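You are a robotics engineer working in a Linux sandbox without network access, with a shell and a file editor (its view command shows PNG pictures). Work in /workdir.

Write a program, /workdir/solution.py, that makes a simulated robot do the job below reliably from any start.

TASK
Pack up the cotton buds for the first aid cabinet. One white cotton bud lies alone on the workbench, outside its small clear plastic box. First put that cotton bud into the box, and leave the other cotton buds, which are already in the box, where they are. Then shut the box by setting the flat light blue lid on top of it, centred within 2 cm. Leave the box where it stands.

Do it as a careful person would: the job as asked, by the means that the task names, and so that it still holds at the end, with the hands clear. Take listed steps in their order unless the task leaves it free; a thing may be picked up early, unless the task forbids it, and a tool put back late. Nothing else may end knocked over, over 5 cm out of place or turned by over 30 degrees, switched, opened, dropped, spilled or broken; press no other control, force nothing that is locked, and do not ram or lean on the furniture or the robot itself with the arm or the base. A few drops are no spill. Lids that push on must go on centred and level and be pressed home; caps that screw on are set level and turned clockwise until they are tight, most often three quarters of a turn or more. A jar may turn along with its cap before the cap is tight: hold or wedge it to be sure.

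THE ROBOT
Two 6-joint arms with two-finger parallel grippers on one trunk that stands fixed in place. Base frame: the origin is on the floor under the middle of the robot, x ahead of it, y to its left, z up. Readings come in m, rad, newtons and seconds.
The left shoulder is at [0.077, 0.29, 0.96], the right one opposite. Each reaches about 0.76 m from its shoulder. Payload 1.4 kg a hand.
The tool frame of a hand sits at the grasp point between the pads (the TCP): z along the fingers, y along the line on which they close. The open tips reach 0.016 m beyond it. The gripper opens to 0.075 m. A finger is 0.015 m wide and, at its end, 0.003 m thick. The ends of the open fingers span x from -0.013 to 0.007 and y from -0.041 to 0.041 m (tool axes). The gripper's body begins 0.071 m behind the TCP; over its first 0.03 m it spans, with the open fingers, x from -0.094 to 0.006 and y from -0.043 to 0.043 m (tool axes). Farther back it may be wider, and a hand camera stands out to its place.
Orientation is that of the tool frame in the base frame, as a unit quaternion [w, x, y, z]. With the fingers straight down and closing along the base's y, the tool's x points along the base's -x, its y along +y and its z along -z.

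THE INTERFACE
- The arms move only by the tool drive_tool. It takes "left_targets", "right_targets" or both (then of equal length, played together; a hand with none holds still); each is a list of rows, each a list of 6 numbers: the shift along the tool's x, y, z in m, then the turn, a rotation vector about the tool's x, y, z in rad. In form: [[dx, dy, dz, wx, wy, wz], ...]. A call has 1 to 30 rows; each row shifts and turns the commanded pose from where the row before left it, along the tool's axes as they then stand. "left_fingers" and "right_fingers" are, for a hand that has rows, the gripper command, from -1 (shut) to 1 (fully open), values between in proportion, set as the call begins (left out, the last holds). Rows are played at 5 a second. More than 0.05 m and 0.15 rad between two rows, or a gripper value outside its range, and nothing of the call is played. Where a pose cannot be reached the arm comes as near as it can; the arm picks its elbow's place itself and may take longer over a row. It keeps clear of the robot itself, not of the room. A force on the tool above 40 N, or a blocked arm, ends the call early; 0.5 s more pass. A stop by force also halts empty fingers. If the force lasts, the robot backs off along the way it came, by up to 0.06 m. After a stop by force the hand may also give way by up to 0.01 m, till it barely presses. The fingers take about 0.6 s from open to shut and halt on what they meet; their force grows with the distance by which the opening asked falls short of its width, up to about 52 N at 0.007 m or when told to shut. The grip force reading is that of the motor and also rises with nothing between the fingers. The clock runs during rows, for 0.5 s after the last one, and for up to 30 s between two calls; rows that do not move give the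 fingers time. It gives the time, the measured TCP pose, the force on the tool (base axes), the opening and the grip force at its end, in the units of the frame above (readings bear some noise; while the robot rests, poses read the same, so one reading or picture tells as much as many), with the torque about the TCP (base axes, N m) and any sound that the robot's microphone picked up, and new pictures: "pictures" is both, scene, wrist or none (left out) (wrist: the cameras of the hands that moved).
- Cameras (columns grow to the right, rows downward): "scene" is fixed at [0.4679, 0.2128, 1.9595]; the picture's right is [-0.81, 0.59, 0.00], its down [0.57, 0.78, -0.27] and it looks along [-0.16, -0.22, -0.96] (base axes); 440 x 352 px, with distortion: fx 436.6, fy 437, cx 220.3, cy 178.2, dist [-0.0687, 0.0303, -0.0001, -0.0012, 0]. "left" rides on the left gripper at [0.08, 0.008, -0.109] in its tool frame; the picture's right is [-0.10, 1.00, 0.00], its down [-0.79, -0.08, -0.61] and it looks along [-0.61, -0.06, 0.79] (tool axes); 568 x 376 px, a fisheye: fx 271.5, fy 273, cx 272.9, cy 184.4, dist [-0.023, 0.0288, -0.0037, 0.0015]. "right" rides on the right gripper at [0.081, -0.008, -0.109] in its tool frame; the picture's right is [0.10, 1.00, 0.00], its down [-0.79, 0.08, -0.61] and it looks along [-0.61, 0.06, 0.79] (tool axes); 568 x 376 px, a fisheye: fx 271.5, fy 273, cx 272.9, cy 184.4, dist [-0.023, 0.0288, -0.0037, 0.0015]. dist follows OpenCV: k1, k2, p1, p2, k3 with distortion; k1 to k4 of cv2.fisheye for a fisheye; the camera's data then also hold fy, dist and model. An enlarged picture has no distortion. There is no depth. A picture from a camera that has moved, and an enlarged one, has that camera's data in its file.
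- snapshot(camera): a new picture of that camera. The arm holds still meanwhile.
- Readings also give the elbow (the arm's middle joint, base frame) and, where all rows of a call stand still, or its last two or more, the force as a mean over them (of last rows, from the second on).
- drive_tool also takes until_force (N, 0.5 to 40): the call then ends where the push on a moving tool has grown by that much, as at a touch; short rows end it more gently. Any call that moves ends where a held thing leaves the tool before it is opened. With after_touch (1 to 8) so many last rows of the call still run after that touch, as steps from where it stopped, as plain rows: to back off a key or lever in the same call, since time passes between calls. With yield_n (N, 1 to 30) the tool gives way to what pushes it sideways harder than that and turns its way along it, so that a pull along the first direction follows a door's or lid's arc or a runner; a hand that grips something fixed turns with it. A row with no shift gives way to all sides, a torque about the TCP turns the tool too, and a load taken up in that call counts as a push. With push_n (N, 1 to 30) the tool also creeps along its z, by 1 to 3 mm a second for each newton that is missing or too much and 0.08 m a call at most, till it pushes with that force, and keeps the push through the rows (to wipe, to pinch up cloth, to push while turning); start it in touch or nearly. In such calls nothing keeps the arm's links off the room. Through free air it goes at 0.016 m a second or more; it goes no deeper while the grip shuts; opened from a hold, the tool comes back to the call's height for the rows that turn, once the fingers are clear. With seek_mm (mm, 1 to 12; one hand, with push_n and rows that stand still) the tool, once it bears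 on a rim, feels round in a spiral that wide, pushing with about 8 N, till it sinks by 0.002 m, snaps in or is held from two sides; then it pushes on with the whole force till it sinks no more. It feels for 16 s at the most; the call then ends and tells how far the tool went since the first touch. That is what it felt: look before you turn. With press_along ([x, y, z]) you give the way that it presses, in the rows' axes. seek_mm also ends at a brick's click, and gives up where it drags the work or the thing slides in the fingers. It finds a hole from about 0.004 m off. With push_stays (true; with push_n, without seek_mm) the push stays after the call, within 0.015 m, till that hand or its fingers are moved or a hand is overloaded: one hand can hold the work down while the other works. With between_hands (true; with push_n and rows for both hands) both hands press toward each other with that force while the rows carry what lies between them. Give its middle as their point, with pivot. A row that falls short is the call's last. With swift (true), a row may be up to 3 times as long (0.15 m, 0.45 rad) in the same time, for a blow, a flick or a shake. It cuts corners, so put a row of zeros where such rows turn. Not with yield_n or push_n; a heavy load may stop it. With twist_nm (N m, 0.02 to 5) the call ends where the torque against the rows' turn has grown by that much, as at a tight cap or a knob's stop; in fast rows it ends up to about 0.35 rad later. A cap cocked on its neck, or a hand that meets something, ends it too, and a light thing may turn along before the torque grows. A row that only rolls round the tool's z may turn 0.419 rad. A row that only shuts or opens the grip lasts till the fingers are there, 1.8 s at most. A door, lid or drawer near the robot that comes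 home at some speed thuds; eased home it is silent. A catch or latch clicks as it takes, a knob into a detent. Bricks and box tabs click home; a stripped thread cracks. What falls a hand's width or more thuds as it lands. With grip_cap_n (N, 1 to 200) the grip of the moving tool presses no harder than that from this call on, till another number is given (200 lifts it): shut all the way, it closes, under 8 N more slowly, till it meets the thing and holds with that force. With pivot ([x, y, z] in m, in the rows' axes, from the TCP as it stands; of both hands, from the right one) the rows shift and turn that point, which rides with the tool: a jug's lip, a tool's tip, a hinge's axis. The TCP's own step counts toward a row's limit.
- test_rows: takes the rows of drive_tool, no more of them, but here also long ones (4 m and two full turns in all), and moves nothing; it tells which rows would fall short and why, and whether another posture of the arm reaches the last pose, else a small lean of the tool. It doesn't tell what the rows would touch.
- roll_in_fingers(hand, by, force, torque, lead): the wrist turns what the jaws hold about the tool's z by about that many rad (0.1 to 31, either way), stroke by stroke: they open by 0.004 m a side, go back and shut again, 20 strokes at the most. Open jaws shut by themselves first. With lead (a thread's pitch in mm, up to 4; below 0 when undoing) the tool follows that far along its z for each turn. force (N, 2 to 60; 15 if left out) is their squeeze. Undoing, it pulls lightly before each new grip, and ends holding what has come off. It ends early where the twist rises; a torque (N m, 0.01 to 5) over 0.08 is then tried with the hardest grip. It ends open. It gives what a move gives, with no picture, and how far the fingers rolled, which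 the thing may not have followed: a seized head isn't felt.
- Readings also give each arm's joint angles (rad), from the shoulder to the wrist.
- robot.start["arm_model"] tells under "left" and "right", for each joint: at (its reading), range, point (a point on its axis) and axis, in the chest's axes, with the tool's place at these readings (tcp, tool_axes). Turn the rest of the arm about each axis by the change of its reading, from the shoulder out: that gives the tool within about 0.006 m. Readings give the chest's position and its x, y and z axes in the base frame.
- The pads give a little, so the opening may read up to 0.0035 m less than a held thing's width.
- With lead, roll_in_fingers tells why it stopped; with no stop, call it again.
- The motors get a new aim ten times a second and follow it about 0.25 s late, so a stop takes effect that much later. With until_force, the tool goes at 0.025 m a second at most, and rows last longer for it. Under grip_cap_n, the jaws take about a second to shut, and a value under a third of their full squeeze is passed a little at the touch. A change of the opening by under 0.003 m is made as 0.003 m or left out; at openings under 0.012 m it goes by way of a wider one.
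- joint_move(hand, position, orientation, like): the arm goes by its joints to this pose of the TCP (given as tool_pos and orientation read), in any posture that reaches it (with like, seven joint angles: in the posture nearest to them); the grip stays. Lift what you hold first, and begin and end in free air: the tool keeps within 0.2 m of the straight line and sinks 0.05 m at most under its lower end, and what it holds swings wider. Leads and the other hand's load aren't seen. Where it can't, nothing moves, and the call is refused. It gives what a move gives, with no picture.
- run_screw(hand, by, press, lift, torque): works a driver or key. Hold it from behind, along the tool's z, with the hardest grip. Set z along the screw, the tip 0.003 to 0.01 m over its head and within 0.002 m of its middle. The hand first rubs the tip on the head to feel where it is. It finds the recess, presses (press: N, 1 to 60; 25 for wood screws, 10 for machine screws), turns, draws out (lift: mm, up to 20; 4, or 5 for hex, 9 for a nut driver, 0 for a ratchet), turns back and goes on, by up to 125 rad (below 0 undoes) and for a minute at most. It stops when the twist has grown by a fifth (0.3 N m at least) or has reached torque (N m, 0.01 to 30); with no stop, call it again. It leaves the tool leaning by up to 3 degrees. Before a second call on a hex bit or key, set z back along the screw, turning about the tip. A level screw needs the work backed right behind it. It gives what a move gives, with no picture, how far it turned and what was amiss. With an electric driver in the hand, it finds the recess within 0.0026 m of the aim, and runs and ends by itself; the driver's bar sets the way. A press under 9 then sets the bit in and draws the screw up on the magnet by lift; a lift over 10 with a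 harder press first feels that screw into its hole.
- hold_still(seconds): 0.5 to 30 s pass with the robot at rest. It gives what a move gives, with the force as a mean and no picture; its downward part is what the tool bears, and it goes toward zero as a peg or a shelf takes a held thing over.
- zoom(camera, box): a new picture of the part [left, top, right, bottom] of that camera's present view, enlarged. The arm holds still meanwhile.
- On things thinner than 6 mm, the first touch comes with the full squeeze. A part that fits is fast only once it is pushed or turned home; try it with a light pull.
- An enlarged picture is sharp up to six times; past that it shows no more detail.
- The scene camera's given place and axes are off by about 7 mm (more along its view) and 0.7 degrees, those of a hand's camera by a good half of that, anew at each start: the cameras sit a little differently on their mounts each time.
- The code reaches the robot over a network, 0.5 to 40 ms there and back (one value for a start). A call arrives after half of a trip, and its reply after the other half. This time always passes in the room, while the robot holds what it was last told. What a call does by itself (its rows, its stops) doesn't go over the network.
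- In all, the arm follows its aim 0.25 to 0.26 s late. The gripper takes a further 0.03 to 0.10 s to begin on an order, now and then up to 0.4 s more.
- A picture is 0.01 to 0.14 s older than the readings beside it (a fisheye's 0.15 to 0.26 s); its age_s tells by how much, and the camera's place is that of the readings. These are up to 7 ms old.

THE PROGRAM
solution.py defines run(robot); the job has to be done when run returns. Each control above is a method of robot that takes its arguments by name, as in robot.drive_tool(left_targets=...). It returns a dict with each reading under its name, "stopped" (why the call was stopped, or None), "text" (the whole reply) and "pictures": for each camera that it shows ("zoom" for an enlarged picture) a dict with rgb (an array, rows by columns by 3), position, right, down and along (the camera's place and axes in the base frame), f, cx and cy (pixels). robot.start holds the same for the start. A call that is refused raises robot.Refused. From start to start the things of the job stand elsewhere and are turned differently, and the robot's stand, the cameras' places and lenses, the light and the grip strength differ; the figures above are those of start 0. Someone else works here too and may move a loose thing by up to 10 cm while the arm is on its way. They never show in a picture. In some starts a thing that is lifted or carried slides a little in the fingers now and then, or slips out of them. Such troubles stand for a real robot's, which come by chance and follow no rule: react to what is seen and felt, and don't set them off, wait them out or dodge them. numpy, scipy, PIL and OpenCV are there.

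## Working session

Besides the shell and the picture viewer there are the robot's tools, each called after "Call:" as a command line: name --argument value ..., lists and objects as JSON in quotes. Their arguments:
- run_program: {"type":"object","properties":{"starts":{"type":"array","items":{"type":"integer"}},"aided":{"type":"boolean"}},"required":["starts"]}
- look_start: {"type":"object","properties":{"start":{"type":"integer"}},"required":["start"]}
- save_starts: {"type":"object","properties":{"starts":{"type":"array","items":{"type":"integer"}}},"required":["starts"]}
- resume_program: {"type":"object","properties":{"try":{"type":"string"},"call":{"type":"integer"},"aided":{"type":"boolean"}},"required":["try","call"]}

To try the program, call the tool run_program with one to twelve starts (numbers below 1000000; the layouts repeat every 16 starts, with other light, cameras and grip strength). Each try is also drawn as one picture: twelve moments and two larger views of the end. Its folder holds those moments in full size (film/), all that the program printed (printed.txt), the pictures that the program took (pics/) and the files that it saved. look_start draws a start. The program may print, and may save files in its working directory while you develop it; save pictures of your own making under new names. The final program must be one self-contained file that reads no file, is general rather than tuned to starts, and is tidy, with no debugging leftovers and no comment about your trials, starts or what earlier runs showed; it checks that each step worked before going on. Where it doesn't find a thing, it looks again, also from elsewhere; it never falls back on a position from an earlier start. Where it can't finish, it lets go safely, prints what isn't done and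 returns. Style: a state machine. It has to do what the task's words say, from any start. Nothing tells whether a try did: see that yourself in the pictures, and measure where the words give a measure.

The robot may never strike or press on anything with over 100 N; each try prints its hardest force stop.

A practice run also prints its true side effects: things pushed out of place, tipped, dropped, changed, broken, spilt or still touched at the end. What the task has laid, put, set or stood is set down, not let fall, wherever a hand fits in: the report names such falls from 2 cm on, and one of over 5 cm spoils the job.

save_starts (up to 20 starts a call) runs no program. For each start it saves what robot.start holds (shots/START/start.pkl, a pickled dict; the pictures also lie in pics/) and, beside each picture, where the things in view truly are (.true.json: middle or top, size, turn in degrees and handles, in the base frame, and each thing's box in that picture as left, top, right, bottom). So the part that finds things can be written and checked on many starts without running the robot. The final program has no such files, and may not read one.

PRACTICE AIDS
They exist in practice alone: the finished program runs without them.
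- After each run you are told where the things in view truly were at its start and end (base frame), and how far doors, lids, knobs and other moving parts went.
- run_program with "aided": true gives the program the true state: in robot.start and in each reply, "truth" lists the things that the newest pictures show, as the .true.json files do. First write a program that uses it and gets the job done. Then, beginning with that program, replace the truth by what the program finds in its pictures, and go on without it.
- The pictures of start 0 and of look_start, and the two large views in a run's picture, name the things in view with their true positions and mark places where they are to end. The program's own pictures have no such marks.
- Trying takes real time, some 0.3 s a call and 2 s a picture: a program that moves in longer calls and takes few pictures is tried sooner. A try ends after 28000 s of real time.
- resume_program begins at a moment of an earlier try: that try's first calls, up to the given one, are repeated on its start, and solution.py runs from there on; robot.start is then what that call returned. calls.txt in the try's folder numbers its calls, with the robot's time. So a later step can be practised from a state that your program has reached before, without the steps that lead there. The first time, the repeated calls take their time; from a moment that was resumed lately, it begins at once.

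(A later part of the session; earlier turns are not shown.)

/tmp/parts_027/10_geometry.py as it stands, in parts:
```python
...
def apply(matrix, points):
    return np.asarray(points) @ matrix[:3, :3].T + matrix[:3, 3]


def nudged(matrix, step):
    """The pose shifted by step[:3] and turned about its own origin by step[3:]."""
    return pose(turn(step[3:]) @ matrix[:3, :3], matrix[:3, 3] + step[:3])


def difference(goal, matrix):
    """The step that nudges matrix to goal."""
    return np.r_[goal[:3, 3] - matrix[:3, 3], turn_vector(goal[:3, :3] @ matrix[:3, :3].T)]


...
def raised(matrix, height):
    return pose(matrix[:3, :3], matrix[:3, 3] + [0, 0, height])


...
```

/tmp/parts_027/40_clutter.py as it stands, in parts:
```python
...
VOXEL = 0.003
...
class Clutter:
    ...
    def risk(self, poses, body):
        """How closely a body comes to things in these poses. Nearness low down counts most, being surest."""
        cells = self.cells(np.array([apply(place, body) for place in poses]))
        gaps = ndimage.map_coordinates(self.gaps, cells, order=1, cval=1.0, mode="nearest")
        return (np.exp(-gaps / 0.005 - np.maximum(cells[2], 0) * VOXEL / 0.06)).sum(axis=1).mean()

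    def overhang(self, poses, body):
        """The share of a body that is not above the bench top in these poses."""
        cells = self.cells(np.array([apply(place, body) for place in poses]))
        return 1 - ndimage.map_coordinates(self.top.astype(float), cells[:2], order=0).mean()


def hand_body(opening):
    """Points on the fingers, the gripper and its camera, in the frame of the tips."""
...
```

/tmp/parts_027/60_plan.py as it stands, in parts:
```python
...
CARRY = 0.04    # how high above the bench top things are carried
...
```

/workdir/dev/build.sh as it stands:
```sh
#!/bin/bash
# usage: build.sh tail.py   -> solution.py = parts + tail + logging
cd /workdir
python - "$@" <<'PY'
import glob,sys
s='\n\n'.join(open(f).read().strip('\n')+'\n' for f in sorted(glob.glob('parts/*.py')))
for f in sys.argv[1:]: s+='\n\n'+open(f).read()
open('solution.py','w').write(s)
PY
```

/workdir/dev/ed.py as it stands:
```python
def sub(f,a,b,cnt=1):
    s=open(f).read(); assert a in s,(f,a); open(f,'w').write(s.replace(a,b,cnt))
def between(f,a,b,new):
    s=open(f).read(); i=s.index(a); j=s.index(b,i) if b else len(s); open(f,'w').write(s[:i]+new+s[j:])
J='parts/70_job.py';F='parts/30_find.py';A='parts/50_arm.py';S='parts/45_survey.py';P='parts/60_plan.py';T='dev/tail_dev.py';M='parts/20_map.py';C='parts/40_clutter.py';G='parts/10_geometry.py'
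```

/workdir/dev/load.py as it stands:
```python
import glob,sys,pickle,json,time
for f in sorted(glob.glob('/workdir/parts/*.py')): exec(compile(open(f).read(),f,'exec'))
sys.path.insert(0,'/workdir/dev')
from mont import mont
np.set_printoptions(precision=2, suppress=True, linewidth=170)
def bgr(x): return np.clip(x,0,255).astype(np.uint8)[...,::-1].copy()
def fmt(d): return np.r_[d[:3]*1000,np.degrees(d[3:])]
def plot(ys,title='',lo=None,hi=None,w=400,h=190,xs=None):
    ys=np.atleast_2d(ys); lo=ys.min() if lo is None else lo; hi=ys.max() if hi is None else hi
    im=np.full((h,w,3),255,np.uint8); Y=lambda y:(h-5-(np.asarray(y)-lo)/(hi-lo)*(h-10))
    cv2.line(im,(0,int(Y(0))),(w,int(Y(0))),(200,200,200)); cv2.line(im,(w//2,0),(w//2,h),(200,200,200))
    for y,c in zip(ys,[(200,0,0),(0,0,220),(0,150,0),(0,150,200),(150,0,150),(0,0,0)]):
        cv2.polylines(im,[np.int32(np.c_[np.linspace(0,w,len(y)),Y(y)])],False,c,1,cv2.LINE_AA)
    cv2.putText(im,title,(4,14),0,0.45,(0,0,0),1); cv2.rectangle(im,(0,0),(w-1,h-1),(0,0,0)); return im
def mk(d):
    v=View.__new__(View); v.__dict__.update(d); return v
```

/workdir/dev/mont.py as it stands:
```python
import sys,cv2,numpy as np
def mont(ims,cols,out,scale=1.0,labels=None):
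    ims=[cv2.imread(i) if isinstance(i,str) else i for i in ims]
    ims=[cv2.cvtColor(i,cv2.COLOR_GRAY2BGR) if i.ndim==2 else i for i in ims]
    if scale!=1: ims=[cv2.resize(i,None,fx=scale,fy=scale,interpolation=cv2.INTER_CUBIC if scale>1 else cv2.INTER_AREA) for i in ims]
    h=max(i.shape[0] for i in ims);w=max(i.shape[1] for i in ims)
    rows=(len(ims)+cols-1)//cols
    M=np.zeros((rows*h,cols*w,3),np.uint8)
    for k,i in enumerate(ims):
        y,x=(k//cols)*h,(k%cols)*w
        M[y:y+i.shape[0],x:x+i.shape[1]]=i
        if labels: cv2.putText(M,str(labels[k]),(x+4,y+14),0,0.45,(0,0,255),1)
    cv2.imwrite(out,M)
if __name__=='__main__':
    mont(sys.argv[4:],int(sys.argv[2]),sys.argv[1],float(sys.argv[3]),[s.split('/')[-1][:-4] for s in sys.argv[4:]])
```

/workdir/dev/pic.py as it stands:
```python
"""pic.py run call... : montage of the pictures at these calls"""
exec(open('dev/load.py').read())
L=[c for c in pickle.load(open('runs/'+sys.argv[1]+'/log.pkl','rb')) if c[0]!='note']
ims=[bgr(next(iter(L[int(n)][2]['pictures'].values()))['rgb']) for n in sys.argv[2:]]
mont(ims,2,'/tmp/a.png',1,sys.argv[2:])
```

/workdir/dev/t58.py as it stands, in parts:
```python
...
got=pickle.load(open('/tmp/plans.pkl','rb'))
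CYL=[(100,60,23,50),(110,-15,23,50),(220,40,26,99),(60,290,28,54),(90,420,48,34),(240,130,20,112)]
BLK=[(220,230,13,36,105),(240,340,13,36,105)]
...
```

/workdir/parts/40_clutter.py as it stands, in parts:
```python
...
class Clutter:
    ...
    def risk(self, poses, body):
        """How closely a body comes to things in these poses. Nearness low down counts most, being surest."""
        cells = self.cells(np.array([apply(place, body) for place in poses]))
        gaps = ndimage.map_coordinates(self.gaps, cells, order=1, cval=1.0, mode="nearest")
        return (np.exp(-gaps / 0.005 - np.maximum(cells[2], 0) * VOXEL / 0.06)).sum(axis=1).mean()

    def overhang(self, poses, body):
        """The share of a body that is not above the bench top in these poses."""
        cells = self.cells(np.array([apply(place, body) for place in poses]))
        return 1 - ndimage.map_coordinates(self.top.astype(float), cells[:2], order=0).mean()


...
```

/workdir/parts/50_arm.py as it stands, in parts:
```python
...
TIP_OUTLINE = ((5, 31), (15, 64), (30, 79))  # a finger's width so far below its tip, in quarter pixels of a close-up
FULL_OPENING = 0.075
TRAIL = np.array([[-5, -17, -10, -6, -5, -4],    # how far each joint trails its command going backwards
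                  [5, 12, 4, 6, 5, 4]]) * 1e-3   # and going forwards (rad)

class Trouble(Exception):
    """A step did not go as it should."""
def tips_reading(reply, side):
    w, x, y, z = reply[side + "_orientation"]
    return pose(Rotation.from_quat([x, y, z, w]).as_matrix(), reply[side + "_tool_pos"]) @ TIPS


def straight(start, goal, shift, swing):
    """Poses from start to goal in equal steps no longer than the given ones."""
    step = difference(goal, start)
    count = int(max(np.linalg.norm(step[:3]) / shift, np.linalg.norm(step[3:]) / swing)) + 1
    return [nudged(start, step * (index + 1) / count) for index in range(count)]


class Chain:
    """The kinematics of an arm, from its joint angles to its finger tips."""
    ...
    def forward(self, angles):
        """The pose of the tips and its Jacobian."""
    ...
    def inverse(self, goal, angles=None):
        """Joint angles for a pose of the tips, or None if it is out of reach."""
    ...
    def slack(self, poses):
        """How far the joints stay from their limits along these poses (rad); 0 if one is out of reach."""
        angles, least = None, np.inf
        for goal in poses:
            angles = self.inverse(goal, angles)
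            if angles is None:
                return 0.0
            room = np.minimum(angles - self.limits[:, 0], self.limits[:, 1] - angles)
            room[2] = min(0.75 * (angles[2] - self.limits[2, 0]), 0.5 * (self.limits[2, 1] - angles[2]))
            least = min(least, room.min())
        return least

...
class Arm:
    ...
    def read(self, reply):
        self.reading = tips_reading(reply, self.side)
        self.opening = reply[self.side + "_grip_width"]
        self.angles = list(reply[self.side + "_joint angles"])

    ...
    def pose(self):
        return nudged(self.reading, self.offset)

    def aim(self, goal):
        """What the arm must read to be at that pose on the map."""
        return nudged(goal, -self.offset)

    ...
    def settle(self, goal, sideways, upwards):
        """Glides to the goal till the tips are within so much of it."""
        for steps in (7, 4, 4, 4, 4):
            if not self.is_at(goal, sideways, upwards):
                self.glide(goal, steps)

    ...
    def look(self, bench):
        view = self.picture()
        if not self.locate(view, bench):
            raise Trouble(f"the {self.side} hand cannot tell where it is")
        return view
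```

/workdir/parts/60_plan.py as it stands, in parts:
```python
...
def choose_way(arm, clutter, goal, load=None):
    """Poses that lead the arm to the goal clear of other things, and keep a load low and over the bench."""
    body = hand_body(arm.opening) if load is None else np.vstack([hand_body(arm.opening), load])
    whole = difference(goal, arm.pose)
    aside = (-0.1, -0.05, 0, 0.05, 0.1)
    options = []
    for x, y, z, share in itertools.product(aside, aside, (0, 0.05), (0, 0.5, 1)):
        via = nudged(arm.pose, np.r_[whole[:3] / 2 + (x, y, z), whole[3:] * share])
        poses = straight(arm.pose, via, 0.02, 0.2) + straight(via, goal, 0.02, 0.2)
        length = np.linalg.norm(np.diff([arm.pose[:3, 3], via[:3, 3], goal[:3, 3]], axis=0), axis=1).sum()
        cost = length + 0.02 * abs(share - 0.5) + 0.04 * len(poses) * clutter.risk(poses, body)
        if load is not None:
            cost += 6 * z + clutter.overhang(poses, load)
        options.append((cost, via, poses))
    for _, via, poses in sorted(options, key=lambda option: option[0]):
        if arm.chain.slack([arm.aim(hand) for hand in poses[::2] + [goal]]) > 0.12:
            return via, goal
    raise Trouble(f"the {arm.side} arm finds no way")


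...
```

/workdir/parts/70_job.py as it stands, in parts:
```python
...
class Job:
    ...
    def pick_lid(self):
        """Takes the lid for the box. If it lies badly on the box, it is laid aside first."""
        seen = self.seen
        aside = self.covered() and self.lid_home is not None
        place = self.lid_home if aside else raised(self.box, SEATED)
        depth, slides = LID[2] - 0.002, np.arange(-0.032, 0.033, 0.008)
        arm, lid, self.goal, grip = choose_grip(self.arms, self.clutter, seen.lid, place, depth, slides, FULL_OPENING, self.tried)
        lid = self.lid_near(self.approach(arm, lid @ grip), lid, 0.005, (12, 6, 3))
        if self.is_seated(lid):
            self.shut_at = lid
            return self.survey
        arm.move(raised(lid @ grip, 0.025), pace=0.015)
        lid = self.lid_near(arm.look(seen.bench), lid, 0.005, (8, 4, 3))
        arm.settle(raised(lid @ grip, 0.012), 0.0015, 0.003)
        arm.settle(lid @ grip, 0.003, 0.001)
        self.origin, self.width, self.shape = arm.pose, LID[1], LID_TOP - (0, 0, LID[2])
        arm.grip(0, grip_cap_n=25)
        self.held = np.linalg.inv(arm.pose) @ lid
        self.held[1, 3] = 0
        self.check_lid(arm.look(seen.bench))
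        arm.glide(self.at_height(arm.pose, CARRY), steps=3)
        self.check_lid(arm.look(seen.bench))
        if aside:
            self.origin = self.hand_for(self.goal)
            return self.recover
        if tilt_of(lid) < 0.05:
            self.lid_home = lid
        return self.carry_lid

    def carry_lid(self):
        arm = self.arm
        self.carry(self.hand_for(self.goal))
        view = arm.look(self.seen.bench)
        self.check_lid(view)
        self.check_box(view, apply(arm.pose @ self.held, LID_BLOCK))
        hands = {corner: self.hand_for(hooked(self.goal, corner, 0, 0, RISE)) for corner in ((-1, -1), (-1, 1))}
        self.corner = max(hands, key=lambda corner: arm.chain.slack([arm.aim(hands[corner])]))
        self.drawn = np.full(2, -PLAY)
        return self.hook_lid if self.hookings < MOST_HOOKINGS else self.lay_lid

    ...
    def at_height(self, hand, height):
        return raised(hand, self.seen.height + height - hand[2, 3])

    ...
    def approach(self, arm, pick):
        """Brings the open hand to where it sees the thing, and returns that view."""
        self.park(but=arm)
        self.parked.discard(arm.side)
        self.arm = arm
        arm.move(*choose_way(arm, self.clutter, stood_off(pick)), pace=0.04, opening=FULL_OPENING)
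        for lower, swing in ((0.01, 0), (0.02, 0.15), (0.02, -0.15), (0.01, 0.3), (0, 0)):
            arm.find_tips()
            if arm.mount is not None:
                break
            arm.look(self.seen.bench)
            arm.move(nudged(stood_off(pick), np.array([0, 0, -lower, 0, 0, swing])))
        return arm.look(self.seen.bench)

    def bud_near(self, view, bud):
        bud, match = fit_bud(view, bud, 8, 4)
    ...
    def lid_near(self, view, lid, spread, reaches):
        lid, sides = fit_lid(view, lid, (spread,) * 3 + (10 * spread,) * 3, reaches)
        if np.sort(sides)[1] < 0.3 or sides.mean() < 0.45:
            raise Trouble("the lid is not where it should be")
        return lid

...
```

```bash
cd /workdir && cat > /tmp/p1.py <<'EOF'
W=float(os.environ.get('W',0.3));SC=float(os.environ.get('SC',0.03));ZK=float(os.environ.get('ZK',0.15));ZC=float(os.environ.get('ZC',6))
def room(self, poses, body):
    cells = self.cells(np.array([apply(place, body) for place in poses]))
    gaps = ndimage.map_coordinates(self.gaps, cells, order=1, mode="nearest")
    return (gaps + ZK * np.maximum(cells[2] * VOXEL - 0.04, 0)).min(axis=1)
def choose_way(arm, clutter, goal, load=None):
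    body = hand_body(arm.opening) if load is None else np.vstack([hand_body(arm.opening), load])
    whole = difference(goal, arm.pose)
    aside = np.linspace(-0.12,0.12,9)
    options = []
    for x, y, z, share in itertools.product(aside, aside, (0, 0.05), (0, 0.5, 1)):
        via = nudged(arm.pose, np.r_[whole[:3] / 2 + (x, y, z), whole[3:] * share])
        poses = straight(arm.pose, via, 0.015, 0.15) + straight(via, goal, 0.015, 0.15)
        length = np.linalg.norm(np.diff([arm.pose[:3, 3], via[:3, 3], goal[:3, 3]], axis=0), axis=1).sum()
        cost = length + 0.02 * abs(share - 0.5) + W * (np.maximum(0,1-room(clutter,poses, body)/SC)**3).sum()
        if load is not None:
            cost += ZC * z + clutter.overhang(poses, load)
        options.append((cost, via, poses))
    for _, via, poses in sorted(options, key=lambda option: option[0]):
        if arm.chain.slack([arm.aim(hand) for hand in poses[::2] + [goal]]) > 0.12:
            return via, goal
    raise Trouble(f"the {arm.side} arm finds no way")
EOF
cat > dev/two.sh <<'EOF'
# two.sh "ENV1" "ENV2" args
(env $1 python dev/t58.py $3 $4 > /tmp/o1.txt &  env $2 python dev/t58.py $3 $4 > /tmp/o2.txt; wait)
f(){ grep -o "[lr] yaw.*top [0-9]*" $1 | sed 's/yaw.*lean/lean/'; }
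paste <(cut -c1-7 /tmp/o1.txt) <(f /tmp/o1.txt) <(f /tmp/o2.txt) | head -19
EOF
bash dev/two.sh "W=0.3 PATCH=/tmp/p1.py" "W=0.3 ZC=100 PATCH=/tmp/p1.py" real
```

```text
0 3008 	l lean 35 slide -24 gaps  88  38   6  20 elbow 1.61 1.19 len 148 top 40	l lean 35 slide -24 gaps  88  38   6  20 elbow 1.61 1.19 len 148 top 40
1 1009 	l lean 30 slide -32 gaps  47   5  17  22 elbow 1.56 1.43 len 252 top 40	l lean 30 slide -32 gaps  47   5  17  22 elbow 1.56 1.43 len 252 top 40
2 3010 	l lean 35 slide -16 gaps  49  18  24  21 elbow 1.29 1.19 len 284 top 40	l lean 35 slide -16 gaps  49  18  24  21 elbow 1.29 1.19 len 284 top 40
3 3011 	l lean 35 slide -16 gaps  54  10  12  21 elbow 1.66 1.40 len 221 top 40	l lean 35 slide -16 gaps  54  10  12  21 elbow 1.66 1.40 len 221 top 40
4 3012 	l lean 35 slide -32 gaps  59   8  14  21 elbow 1.72 1.48 len 238 top 40	l lean 35 slide -32 gaps  59   8  14  21 elbow 1.72 1.48 len 238 top 40
4 1012 	l lean 35 slide -32 gaps  59   9  14  21 elbow 1.67 1.42 len 238 top 40	l lean 35 slide -32 gaps  59   9  14  21 elbow 1.67 1.42 len 238 top 40
5 3013 	l lean 30 slide   0 gaps  79  24  19  28 elbow 1.69 1.22 len 134 top 40	l lean 30 slide   0 gaps  79  24  19  28 elbow 1.69 1.22 len 134 top 40
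6 3014 	l lean 35 slide -16 gaps  48  18  22  21 elbow 1.53 1.19 len 231 top 40	l lean 35 slide -16 gaps  48  18  22  21 elbow 1.53 1.19 len 231 top 40
7 3015 	l lean 30 slide -32 gaps  65  10   6  22 elbow 1.68 1.47 len 279 top 40	l lean 30 slide -32 gaps  65  10   6  22 elbow 1.68 1.47 len 279 top 40
7 1015 	l lean 30 slide -32 gaps  66  11   8  23 elbow 1.64 1.42 len 279 top 40	l lean 30 slide -32 gaps  66  11   8  23 elbow 1.64 1.42 len 279 top 40
8 104 [	l lean 35 slide -16 gaps  41  23  20  21 elbow 1.53 1.21 len 227 top 40	l lean 35 slide -16 gaps  41  23  20  21 elbow 1.53 1.21 len 227 top 40
9 1017 	l lean 35 slide  -8 gaps  51  30  16  22 elbow 1.60 1.17 len 186 top 40	l lean 35 slide  -8 gaps  51  30  16  22 elbow 1.60 1.17 len 186 top 40
10 1018	l lean 35 slide -32 gaps  50  36  27  21 elbow 1.56 1.21 len 224 top 40	l lean 35 slide -32 gaps  50  36  27  21 elbow 1.56 1.21 len 224 top 40
11 3019	r lean 35 slide  32 gaps  37  -0   7  29 elbow 0.78 1.81 len 294 top 40	r lean 35 slide  32 gaps  37  -0   7  29 elbow 0.78 1.81 len 294 top 40
11 1019	r lean 35 slide  24 gaps  34  -5   4  29 elbow 0.73 1.78 len 291 top 40	r lean 35 slide  24 gaps  34  -5   4  29 elbow 0.73 1.78 len 291 top 40
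12 1020	l lean 35 slide   8 gaps  51  12  15  27 elbow 1.52 1.28 len 257 top 40	l lean 35 slide   8 gaps  51  12  15  27 elbow 1.52 1.28 len 257 top 40
13 1021	l lean 35 slide  24 gaps  33  -7  13  35 elbow 1.48 0.88 len 282 top 40	l lean 35 slide  24 gaps  33  -7  13  35 elbow 1.48 0.88 len 282 top 40
14 1022	l lean 30 slide   0 gaps  44  11  15  28 elbow 1.61 1.30 len 247 top 40	l lean 30 slide   0 gaps  44  11  15  28 elbow 1.61 1.30 len 247 top 40
15 1023	l lean 35 slide  -8 gaps  87  37  17  22 elbow 1.64 1.09 len 129 top 40	l lean 35 slide  -8 gaps  87  37  17  22 elbow 1.64 1.09 len 129 top 40
```

```bash
cd /workdir && sed -n '48,112p' runs/027_start3019/out.txt | grep -vE "  lid |rim|REL|  h " | cut -c1-150; python - <<'EOF'
import pickle,numpy as np
L=[c for c in pickle.load(open('/workdir/runs/027_start3019/log.pkl','rb')) if c[0]!='note']
print(L[0][2]['arm_model']['right']['range'])
print([(n,round(L[n][2]['right_joint angles'][3],2)) for n in range(100,200,3) if 'right_joint angles' in L[n][2]])
for n,c in enumerate(L):
    if 'out of reach' in c[2].get('text',''): print(n,[l for l in c[2]['text'].split('\n') if 'reach' in l][0][:300])
EOF
```

```text
[100 110s] == pick_lid
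[100 110s]   grip right yaw -0 -> 90 lean 35 slide 32 cpu 0.9
[100 110s]   way [100. 100.   0.   0.   0.   0.]
[104 119s]   tips True [-1.19  3.18 -2.9   0.    0.   -0.  ]
[106 120s]   look 0.67 off [-4.75 -3.41 -0.14  1.2  -2.16 -2.42] d [-4.75 -3.41 -0.14  1.2  -2.16 -2.42] z 86.7 w 0.0749
[109 126s]   look 0.69 off [-2.43  0.72  5.93  1.55 -3.14 -2.43] d [ 2.32  4.13  6.08  0.35 -0.98 -0.01] z 23.8 w 0.0749
[116 138s]   glide [ 1.02 -2.86 -9.45  0.02  0.1   0.02] err [ 0.54 -0.13  2.56  0.37 -0.32 -0.12]
[123 144s]   glide [ -0.54   0.13 -14.56  -0.37   0.32   0.12] err [ 1.71  0.63  5.95  0.19 -0.21  0.06]
[127 147s]   glide [-1.71 -0.63 -5.95 -0.19  0.21 -0.06] err [ 3.41  2.3   7.06  0.44 -0.58  0.02]
[131 150s]   glide [-3.41 -2.3  -7.06 -0.44  0.58 -0.02] err [ 1.14  0.47  8.86  0.37 -0.32 -0.12]
[135 153s]   glide [-1.14 -0.47 -8.86 -0.37  0.32  0.12] err [ 0.71  0.62  6.35  0.12 -0.21  0.27]
[139 156s]   glide [-0.71 -0.62 -6.35 -0.12  0.21 -0.27] err [ 1.28  1.47  6.56  0.33 -0.47 -0.02]
[142 160s]   look 0.73 off [-6.31 -2.83 -0.94  1.13 -2.16 -2.46] d [-3.88 -3.54 -6.87 -0.41  0.98 -0.03] z 1.3 w 0.0593
[142 160s]   lid-goal [ 118.82 -126.57  -15.35   -1.26   -1.85  -89.99]
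[142 160s] TROUBLE the right arm cannot reach its goal
[142 160s] == recover
[143 166s] STOPPED stopped in row 7 (right hand): the held thing left the tool; the commanded pose is now the measured one
[143 166s] TROUBLE the right arm stopped short: stopped in row 7 (right hand): the held thing left the tool; the commanded pose is now the measured on
[143 166s] == recover
[143 166s] == survey
[144 167s] STOPPED None
[144 167s] TROUBLE the right arm stopped short: out of reach
[144 167s] == recover
[144 167s] == survey
[145 168s] STOPPED None
[145 168s] TROUBLE the right arm stopped short: out of reach
[145 168s] == recover
[145 168s] == survey
[146 169s] STOPPED None
[146 169s] TROUBLE the right arm stopped short: out of reach
[146 169s] == recover
[146 169s] == survey
[147 171s]   way [-50. 100.  50.   0.   0.   0.]
[159 175s] == decide
[159 175s] == pick_lid
[159 175s]   grip right yaw -3 -> 90 lean 35 slide 16 cpu 1.3
[159 175s]   way [100. 100.  50.   0.   0.   0.]
[162 186s]   look 0.66 off [-4.69 -3.82 -1.34  1.07 -2.3  -2.51] d [ 1.62 -0.99 -0.4  -0.06 -0.15 -0.05] z 81.5 w 0.0749
[165 191s]   look 0.74 off [-6.8  -2.26 -1.12  0.98 -2.15 -2.38] d [-2.11  1.56  0.21 -0.09  0.15  0.12] z 31.8 w 0.0749
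[172 196s]   glide [  5.03  -0.91 -17.71   0.43  -0.35  -0.2 ] err [-1.83 -0.74 -4.69 -0.21  0.34 -0.09]
[176 199s]   glide [ 1.83  0.74  4.69  0.21 -0.34  0.09] err [ 0.27  0.49  1.52 -0.09 -0.03 -0.16]
[183 204s]   glide [ -0.27  -0.49 -13.52   0.09   0.03   0.16] err [ 1.07  1.32  7.13  0.33 -0.41 -0.02]
[187 207s]   glide [-1.07 -1.32 -7.13 -0.33  0.41  0.02] err [ 0.14  0.45 -0.69  0.1   0.07  0.02]
[190 211s]   look 0.76 off [-5.86 -2.15 -1.13  1.08 -2.17 -2.31] d [ 0.94  0.11 -0.01  0.09 -0.02  0.07] z 1.5 w 0.0593
[190 211s]   lid-goal [ 117.95 -138.64  -15.72    0.18    0.18  -93.05]
[193 214s]   glide [ 0.    0.   38.48  0.    0.    0.  ] err [ 1.57  2.26 -2.17  0.17 -0.26  0.18]
[195 215s]   look 0.77 off [-7.04 -4.89 -1.42  1.06 -1.75 -2.43] d [-1.18 -2.74 -0.29 -0.02  0.42 -0.12] z 36.6 w 0.0593
[195 215s]   lid-goal [ 117.15 -138.93   19.46    0.32    0.33  -93.03]
[195 215s] == carry_lid
[195 215s]   way [  0.   100.     0.    -0.16   0.16 -46.51]
[198 222s]   look 0.70 off [-4.46 -6.27 -3.29 -1.36 -0.79 -1.93] d [ 2.58 -1.38 -1.87 -2.42  0.96  0.5 ] z 34.2 w 0.0593
[198 222s]   lid-goal [ 4.78 -0.22 15.36  1.86  0.39  0.57]
[198 222s]   stands False
[[-2.58309, 3.01942], [-1.53589, 2.05949], [0.0, 0.0], [0.03491, 3.05433], [-1.53589, 1.53589], [0.03491, 3.10669], [-2.05949, 2.05949]]
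[(112, 0.41), (115, 0.47), (118, 0.48), (121, 0.5), (124, 0.38), (127, 0.44), (130, 0.51), (133, 0.49), (136, 0.47), (139, 0.47), (145, 0.28), (148, 1.76), (160, 0.59), (163, 0.53), (166, 0.53), (169, 0.56), (172, 0.58), (175, 0.54), (178, 0.56), (181, 0.58), (184, 0.59), (187, 0.6), (193, 0.36), (196, 1.69), (199, 1.69)]
144 right hand out of reach, approached as far as the arm can: row 2 (row 2: the arm is stretched; short by 0.014 m and 0.0 rad)
145 right hand out of reach, approached as far as the arm can: row 2 (row 2: the arm can't take that pose from this posture; short by 0.011 m and 0.0 rad)
146 right hand out of reach, approached as far as the arm can: row 1 (row 1: the arm can't take that pose from this posture; short by 0.007 m and 0.0 rad)
```

```bash
cd /workdir && sed -n '48,66p' runs/027_start3019/out.txt | grep -E "  lid |look" | cut -c1-150; python dev/pic.py 027_start3019 106 109 142 165;python - <<'EOF'
import pickle,numpy as np
L=[c for c in pickle.load(open('/workdir/runs/027_start3019/log.pkl','rb')) if c[0]!='note']
for n in [105,107,108,109,110,113,116,119,122,123,127,131,135,139,140,141]:
    d=L[n][2]
    print(n,L[n][0],d.get('time'),d.get('right_tool_pos'),d.get('right_wrist_force'),d.get('right_joint angles'),(d.get('pictures') or {}).get('right',{}).get('position'),(d.get('pictures') or {}).get('right',{}).get('age_s'))
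EOF
```

```text
[106 120s]   look 0.67 off [-4.75 -3.41 -0.14  1.2  -2.16 -2.42] d [-4.75 -3.41 -0.14  1.2  -2.16 -2.42] z 86.7 w 0.0749
[106 120s]   lid [559.08  -9.82 783.81  -0.04  -0.07  -0.17] d [ 0.04 -0.4   0.2  -0.04 -0.07  0.03] [0.93 0.   0.87 1.  ]
[109 126s]   look 0.69 off [-2.43  0.72  5.93  1.55 -3.14 -2.43] d [ 2.32  4.13  6.08  0.35 -0.98 -0.01] z 23.8 w 0.0749
[109 126s]   lid [558.84  -9.35 784.    -0.17   0.03  -0.33] d [-0.24  0.47  0.18 -0.13  0.1  -0.16] [1. 1. 1. 1.]
[142 160s]   look 0.73 off [-6.31 -2.83 -0.94  1.13 -2.16 -2.46] d [-3.88 -3.54 -6.87 -0.41  0.98 -0.03] z 1.3 w 0.0593
[142 160s]   lid [554.59  -9.26 784.33   0.38  -1.98   0.14] d [-0.37  0.43  6.55  1.   -3.    0.64] [0.27 0.93 0.83 0.97]
105 drive_tool 119.9 [0.5633, -0.0113, 0.8792] [-3.0, -2.1, 0.0] [0.576, 0.979, 0.0, 0.843, 0.785, 1.885, 0.49] None None
107 drive_tool 125.5 [0.5885, -0.0082, 0.8095] [5.3, 5.0, -0.7] [0.553, 1.36, 0.0, 0.353, 0.955, 1.857, 0.436] None None
108 drive_tool 126.2 [0.5905, -0.007, 0.8103] [5.7, 4.0, -2.0] [0.553, 1.36, 0.0, 0.353, 0.942, 1.857, 0.436] None None
109 snapshot None None None None [ 0.4651 -0.0182  0.8603] 0.199
110 drive_tool 133.6 [0.5913, -0.0087, 0.809] [8.5, 6.6, -2.5] [0.55, 1.344, 0.0, 0.391, 0.92, 1.855, 0.433] None None
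113 drive_tool 135.9 [0.5927, -0.0081, 0.811] [-2.2, -0.4, -0.4] [0.55, 1.339, 0.0, 0.396, 0.913, 1.857, 0.433] None None
116 drive_tool 138.1 [0.592, -0.0101, 0.8034] [-10.4, -6.5, -0.2] [0.546, 1.314, 0.0, 0.473, 0.864, 1.852, 0.433] None None
119 drive_tool 140.7 [0.5917, -0.0101, 0.7979] [-5.0, -2.5, 0.1] [0.546, 1.321, 0.0, 0.482, 0.852, 1.852, 0.431] None None
122 drive_tool 142.9 [0.5927, -0.0097, 0.7947] [-9.3, -5.4, 2.4] [0.546, 1.312, 0.0, 0.513, 0.82, 1.85, 0.431] None None
123 drive_tool 143.6 [0.5932, -0.0093, 0.7948] [1.9, 1.4, 5.2] [0.546, 1.344, 0.0, 0.445, 0.86, 1.85, 0.429] None None
127 drive_tool 147.1 [0.5948, -0.0077, 0.7959] [8.2, 5.8, -0.1] [0.546, 1.346, 0.0, 0.443, 0.855, 1.852, 0.431] None None
131 drive_tool 150.2 [0.5926, -0.0095, 0.7977] [-1.5, 0.3, 1.1] [0.546, 1.323, 0.0, 0.478, 0.848, 1.852, 0.431] None None
135 drive_tool 153.2 [0.5922, -0.0093, 0.7952] [-4.0, -2.6, 3.9] [0.546, 1.33, 0.0, 0.476, 0.846, 1.852, 0.426] None None
139 drive_tool 156.2 [0.5927, -0.0085, 0.7954] [4.9, 2.9, 3.8] [0.548, 1.33, 0.0, 0.475, 0.843, 1.852, 0.431] None None
140 drive_tool 159.1 [0.5958, -0.0069, 0.7947] [0.3, 0.4, 2.9] [0.548, 1.333, 0.0, 0.475, 0.827, 1.854, 0.433] None None
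141 drive_tool 159.9 [0.5958, -0.0069, 0.7947] [-0.1, 0.8, 3.6] [0.548, 1.333, 0.0, 0.475, 0.827, 1.854, 0.433] None None
```

View /tmp/a.png

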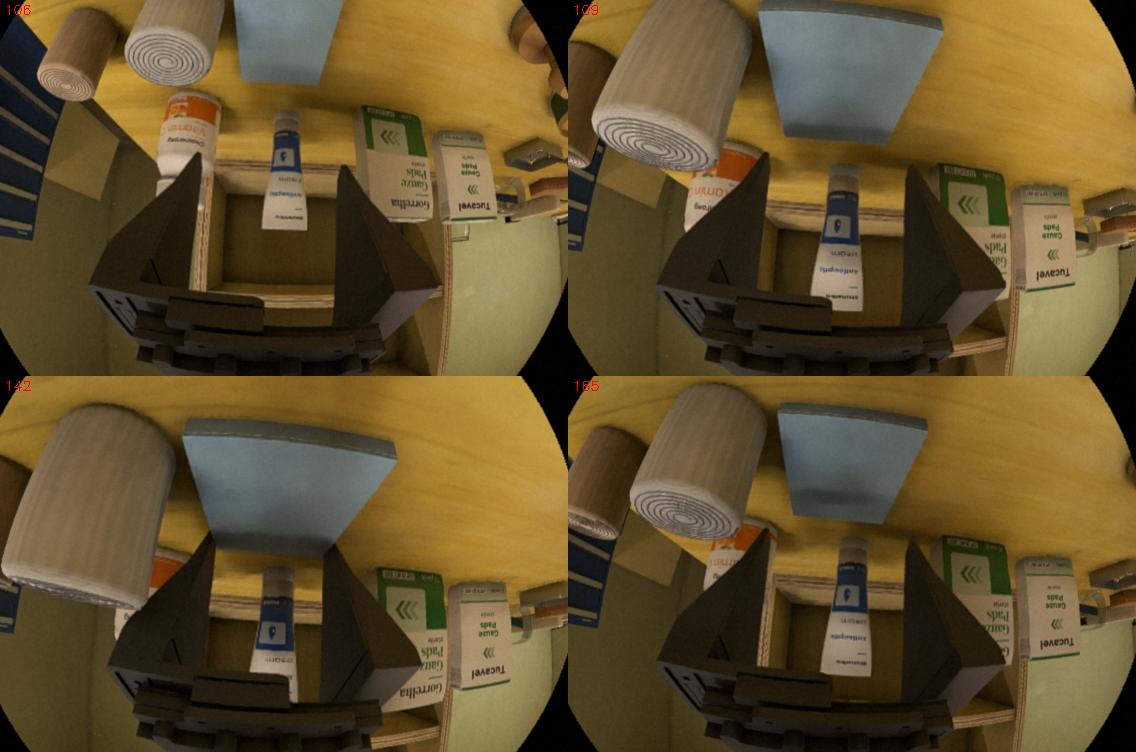

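```bash
cd /workdir && cat > dev/t59.py <<'EOF'
exec(open('dev/load.py').read())
L=[c for c in pickle.load(open('/workdir/runs/027_start3019/log.pkl','rb')) if c[0]!='note']
c=Chain(L[0][2],'right')
a=np.delete(L[141][2]['right_joint angles'],2)
for e in (0.05,0.15,0.25,0.3,0.35,0.4,0.5,0.6,0.7,0.8,1.0,1.2):
    b=a.copy();b[2]=e;t,J=c.forward(b);print(e,round(np.linalg.det(J)*1e3,2),end=' | ')
print()
h=c.forward(a)[0];print(h[:3,3],tips_reading(L[141][2],'right')[:3,3])
for d in ([0,0,0],[0,0,.01],[0,0,.02],[0,0,.04],[0,0,.06],[.003,0,0],[.005,0,0],[-.005,0,0],[-.01,0,0],[-.02,0,0],[-.04,0,0],[0,.005,0],[0,-.02,0]):
    r=c.inverse(nudged(h,np.r_[d,0,0,0]));print(d,None if r is None else r)
print(c.points,c.axes)
EOF
python dev/t59.py
```

```text
0.05 6.84 | 0.15 3.29 | 0.25 -0.35 | 0.3 -2.18 | 0.35 -3.99 | 0.4 -5.78 | 0.5 -9.24 | 0.6 -12.47 | 0.7 -15.4 | 0.8 -17.96 | 1.0 -21.74 | 1.2 -23.55 | 
[ 0.6  -0.01  0.78] [ 0.6  -0.01  0.78]
[0, 0, 0] [0.55 1.33 0.48 0.83 1.85 0.43]
[0, 0, 0.01] [0.55 1.34 0.43 0.87 1.85 0.43]
[0, 0, 0.02] [0.55 1.36 0.35 0.93 1.85 0.43]
[0, 0, 0.04] None
[0, 0, 0.06] None
[0.003, 0, 0] [0.55 1.39 0.37 0.88 1.85 0.43]
[0.005, 0, 0] None
[-0.005, 0, 0] [0.55 1.28 0.59 0.77 1.86 0.44]
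[-0.01, 0, 0] [0.56 1.24 0.67 0.73 1.86 0.44]
[-0.02, 0, 0] [0.57 1.17 0.8  0.67 1.86 0.45]
[-0.04, 0, 0] [0.59 1.07 1.   0.58 1.87 0.47]
[0, 0.005, 0] [0.56 1.39 0.35 0.89 1.86 0.44]
[0, -0.02, 0] [0.52 1.22 0.71 0.7  1.84 0.41]
[[ 0.06 -0.3   0.92]
 [ 0.08 -0.29  0.96]
 [ 0.13 -0.26  1.22]
 [ 0.35 -0.13  1.23]
 [ 0.38 -0.11  1.16]
 [ 0.35 -0.13  1.12]] [[ 0.    0.    1.  ]
 [-0.5   0.87  0.  ]
 [-0.5   0.87  0.  ]
 [-0.5   0.87  0.  ]
 [-0.87 -0.5   0.  ]
 [-0.    0.   -1.  ]]
```

```bash
cd /workdir && python - <<'EOF'
exec(open('dev/ed.py').read())
sub(A,"room[2] = min(0.75 * (angles[2] - self.limits[2, 0]), 0.5 * (self.limits[2, 1] - angles[2]))","room[2] = min(angles[2] - STRAIGHT_ELBOW, 0.5 * (self.limits[2, 1] - angles[2]))")
sub(A,"FULL_OPENING = 0.075\n","FULL_OPENING = 0.075\nSTRAIGHT_ELBOW = 0.25                       # the elbow's angle at full reach (rad)\n")
sub(C,'''    def overhang(''','''    def tightness(self, poses, body):
        """How narrowly a body passes things along these poses; 0 where it has room all the way."""
        cells = self.cells(np.array([apply(place, body) for place in poses]))
        gaps = ndimage.map_coordinates(self.gaps, cells, order=1, mode="nearest")
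        gaps += 0.15 * np.maximum(cells[2] * VOXEL - 0.04, 0)
        return (np.maximum(1 - gaps.min(axis=1) / 0.03, 0) ** 3).sum()

    def overhang(''')
sub(C,"order=1, cval=1.0, mode=","order=1, mode=")
sub(P,"aside = (-0.1, -0.05, 0, 0.05, 0.1)","aside = np.linspace(-0.12, 0.12, 9)")
sub(P,"straight(arm.pose, via, 0.02, 0.2) + straight(via, goal, 0.02, 0.2)","straight(arm.pose, via, 0.015, 0.15) + straight(via, goal, 0.015, 0.15)")
sub(P,"0.04 * len(poses) * clutter.risk(poses, body)","0.3 * clutter.tightness(poses, body)")
sub(P,"for hand in poses[::2] + [goal]]) > 0.12","for hand in poses[1::2] + [goal]]) > 0.1")
sub(J,'''        arm.settle(raised(lid @ grip, 0.012), 0.0015, 0.003)
        arm.settle(lid @ grip, 0.003, 0.001)''','''        arm.settle(raised(lid @ grip, 0.012), 0.0015, 0.003)
        lid = self.lid_near(arm.look(seen.bench), lid, 0.005, (8, 4, 3))
        arm.settle(raised(lid @ grip, 0.012), 0.002, 0.005)
        arm.settle(lid @ grip, 0.003, 0.001)''')
sub(J,'''        return arm.look(self.seen.bench)

    def bud_near''','''        view = arm.look(self.seen.bench)
        if arm.chain.slack([arm.aim(pick), arm.aim(self.at_height(pick, CARRY))]) < 0.18:
            raise Trouble(f"the {arm.side} arm would be stretched too far")
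        return view

    def bud_near''')
EOF
python dev/t58.py real | cut -c1-110 & python dev/t58.py random 6 > /tmp/o2.txt; wait; cat /tmp/o2.txt | cut -c1-110
```

```text
0 3008 [ 39. 114.] l yaw   -0> -90 lean 35 slide -24 gaps  88  38   6  20 elbow 1.61 1.19 len 148 top 40 cpu 0
1 1009 [114. 138.] l yaw   -0> -90 lean 30 slide -32 gaps  47   5  17  22 elbow 1.56 1.43 len 252 top 40 cpu 0
2 3010 [136. 160.] l yaw   -0> -90 lean 35 slide -16 gaps  49  18  24  21 elbow 1.29 1.19 len 284 top 40 cpu 0
3 3011 [ 83. 138.] l yaw    0> -90 lean 35 slide -16 gaps  54  10  12  21 elbow 1.66 1.40 len 221 top 40 cpu 0
4 3012 [ 86. 127.] l yaw   -0> -90 lean 35 slide -32 gaps  59   8  14  21 elbow 1.72 1.48 len 238 top 40 cpu 0
4 1012 [ 85. 127.] l yaw   -0> -90 lean 35 slide -32 gaps  59   9  14  21 elbow 1.67 1.42 len 238 top 40 cpu 0
5 3013 [ 25. 121.] l yaw    0> -90 lean 30 slide   0 gaps  79  24  19  28 elbow 1.69 1.22 len 134 top 40 cpu 0
6 3014 [108. 180.] l yaw   -0> -90 lean 35 slide -16 gaps  48  18  22  21 elbow 1.53 1.19 len 231 top 40 cpu 0
7 3015 [ 73. 119.] l yaw    0> -90 lean 30 slide -32 gaps  65  10   6  22 elbow 1.68 1.47 len 279 top 40 cpu 0
7 1015 [ 72. 121.] l yaw    1> -89 lean 30 slide -32 gaps  66  11   8  23 elbow 1.64 1.42 len 279 top 40 cpu 0
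8 104 [107. 175.] l yaw   -0> -90 lean 35 slide -16 gaps  41  23  20  21 elbow 1.53 1.21 len 227 top 40 cpu 0.
9 1017 [ 77. 160.] l yaw   -1> -91 lean 35 slide  -8 gaps  51  30  16  22 elbow 1.60 1.17 len 186 top 40 cpu 1
10 1018 [100. 166.] l yaw   -0> -90 lean 35 slide -32 gaps  50  36  27  21 elbow 1.56 1.21 len 224 top 40 cpu 
11 3019 [131. 119.] r yaw   -0>  90 lean 35 slide  24 gaps  34  -6   7  29 elbow 0.87 1.82 len 291 top 40 cpu 
11 1019 [132. 116.] r yaw   -1>  89 lean 35 slide  24 gaps  34  -5   4  29 elbow 0.73 1.78 len 291 top 40 cpu 
12 1020 [112. 186.] l yaw   -0> -90 lean 35 slide   8 gaps  51  12  15  27 elbow 1.52 1.28 len 257 top 40 cpu 
13 1021 [ 95. 219.] l yaw   -0> -90 lean 35 slide  16 gaps  30 -10  13  30 elbow 1.53 0.94 len 272 top 40 cpu 
14 1022 [110. 188.] l yaw   -0> -90 lean 30 slide   0 gaps  44  11  15  28 elbow 1.61 1.30 len 247 top 40 cpu 
15 1023 [ 27. 127.] l yaw    0> -90 lean 35 slide  -8 gaps  87  37  17  22 elbow 1.64 1.09 len 129 top 40 cpu 
[[ 30.41  -9.82   4.29  20.32   0.73   0.94 129.45  40.     0.52]
 [ 33.69  -6.17   5.65  20.6    0.85   1.08 133.43  40.     0.53]
 [ 45.42   8.42  10.07  20.82   1.53   1.19 222.39  40.     0.64]
 [ 51.08  10.87  15.06  21.81   1.6    1.28 238.12  40.     0.77]
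 [ 87.61  38.14  26.59  30.48   1.72   1.82 290.97  40.     1.06]]
0 3008 [ 81. 219.] l yaw    0> -90 lean 35 slide  24 gaps  29 -11  13  35 elbow 1.54 0.88 len 277 top 40 cpu 0
1 1009 [ 78. 223.] l yaw    0> -90 lean 30 slide  32 gaps  29  -7   9  33 elbow 1.69 1.07 len 289 top 40 cpu 1
2 3010 [ 39. 222.] r yaw    0>  90 lean 30 slide -32 gaps  57   3  11  40 elbow 1.03 1.83 len 254 top 40 cpu 1
2 3010 [ 95. 199.] l yaw    0> -90 lean 35 slide  -8 gaps  36   2  15  22 elbow 1.62 1.14 len 225 top 40 cpu 1
2 3010 [ 94. 215.] l yaw    0> -90 lean 35 slide  16 gaps  31  -9  17  30 elbow 1.55 0.99 len 268 top 40 cpu 1
3 3011 [ 97. 208.] l yaw    0> -90 lean 35 slide  32 gaps  40   1  24  33 elbow 1.53 1.18 len 293 top 40 cpu 0
3 3011 [ 81. 197.] l yaw    0> -90 lean 35 slide  32 gaps  43   1  32  33 elbow 1.59 1.18 len 278 top 40 cpu 1
3 3011 [102. 201.] l yaw    0> -90 lean 35 slide  24 gaps  44   3  31  34 elbow 1.53 1.22 len 279 top 40 cpu 1
4 3012 [120. 142.] l yaw    0> -90 lean 35 slide  32 gaps  42   0  27  33 elbow 1.21 1.22 len 348 top 40 cpu 1
5 3013 [101. 216.] l yaw    0> -90 lean 35 slide  32 gaps  41   1  17  33 elbow 1.53 1.18 len 301 top 40 cpu 1
6 3014 [112. 134.] l yaw    0> -90 lean 35 slide -32 gaps  46   4  12  21 elbow 1.42 1.27 len 250 top 40 cpu 0
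6 3014 [119. 129.] l yaw    0> -90 lean 35 slide -32 gaps  40  -2  10  21 elbow 1.35 1.27 len 251 top 40 cpu 0
6 3014 [103. 131.] l yaw    0> -90 lean 35 slide -32 gaps  49   3  14  21 elbow 1.45 1.27 len 245 top 40 cpu 0
8 104 [140. 138.] l yaw    0> -90 lean 35 slide   8 gaps  38  -3  25  27 elbow 1.00 1.08 len 335 top 40 cpu 0.
8 104 [ 51. 118.] l yaw    0> -90 lean 35 slide -16 gaps  71  20   6  21 elbow 1.58 1.21 len 203 top 40 cpu 0.
8 104 [104. 125.] l yaw    0> -90 lean 35 slide -32 gaps  47  -3  12  21 elbow 1.43 1.29 len 244 top 40 cpu 0.
9 1017 [ 90. 207.] l yaw    0> -91 lean 35 slide   0 gaps  32  -4  14  24 elbow 1.65 1.12 len 232 top 40 cpu 1
10 1018 [137. 199.] l yaw    0> -90 lean 35 slide -24 gaps  41  -1  18  20 elbow 1.44 1.17 len 247 top 40 cpu 
10 1018 [115. 197.] l yaw    0> -90 lean 35 slide -32 gaps  37   4  24  21 elbow 1.59 1.21 len 228 top 40 cpu 
10 1018 [ 92. 216.] l yaw    0> -90 lean 35 slide   8 gaps  29 -10  15  27 elbow 1.56 0.97 len 257 top 40 cpu 
11 3019 [ 81. 200.] l yaw    0> -90 lean 35 slide   0 gaps  34   2  18  24 elbow 1.64 1.06 len 223 top 40 cpu 
12 1020 [ 67. 222.] l yaw    0> -90 lean 35 slide  32 gaps  28 -14  10  33 elbow 1.73 1.16 len 277 top 40 cpu 
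12 1020 [ 67. 218.] l yaw    0> -90 lean 35 slide  32 gaps  29 -13  13  33 elbow 1.72 1.16 len 274 top 40 cpu 
13 1021 [ 44. 224.] r yaw    0>  90 lean 35 slide -32 gaps  53   4   8  41 elbow 1.11 1.84 len 256 top 40 cpu 
13 1021 [137. 143.] l yaw    0> -90 lean 35 slide -32 gaps  40   6  19  21 elbow 1.28 1.23 len 263 top 40 cpu 
14 1022 [140. 140.] l yaw    0> -90 lean 35 slide  32 gaps  45  -3  13  33 elbow 1.21 1.26 len 358 top 40 cpu 
[[ 28.13 -14.15   5.72  20.13   0.94   0.88 129.84  40.     0.5 ]
 [ 30.81  -7.31  10.34  20.47   1.11   1.07 156.94  40.     0.62]
 [ 44.98   5.37  14.02  21.07   1.46   1.17 189.31  40.     0.7 ]
 [ 51.22  13.12  18.19  24.21   1.55   1.22 227.86  40.     0.81]
 [ 86.1   45.54  34.43  40.83   1.88   2.06 357.55  40.     1.22]]
```

```bash
cd /workdir && sed -i 's/(60,290,28,54)/(60,290,28,20),(60,290,17,54)/' dev/t58.py && dev/build.sh dev/tail_dev.py && cp -r parts /tmp/parts_031
```

```text
(no output)
```

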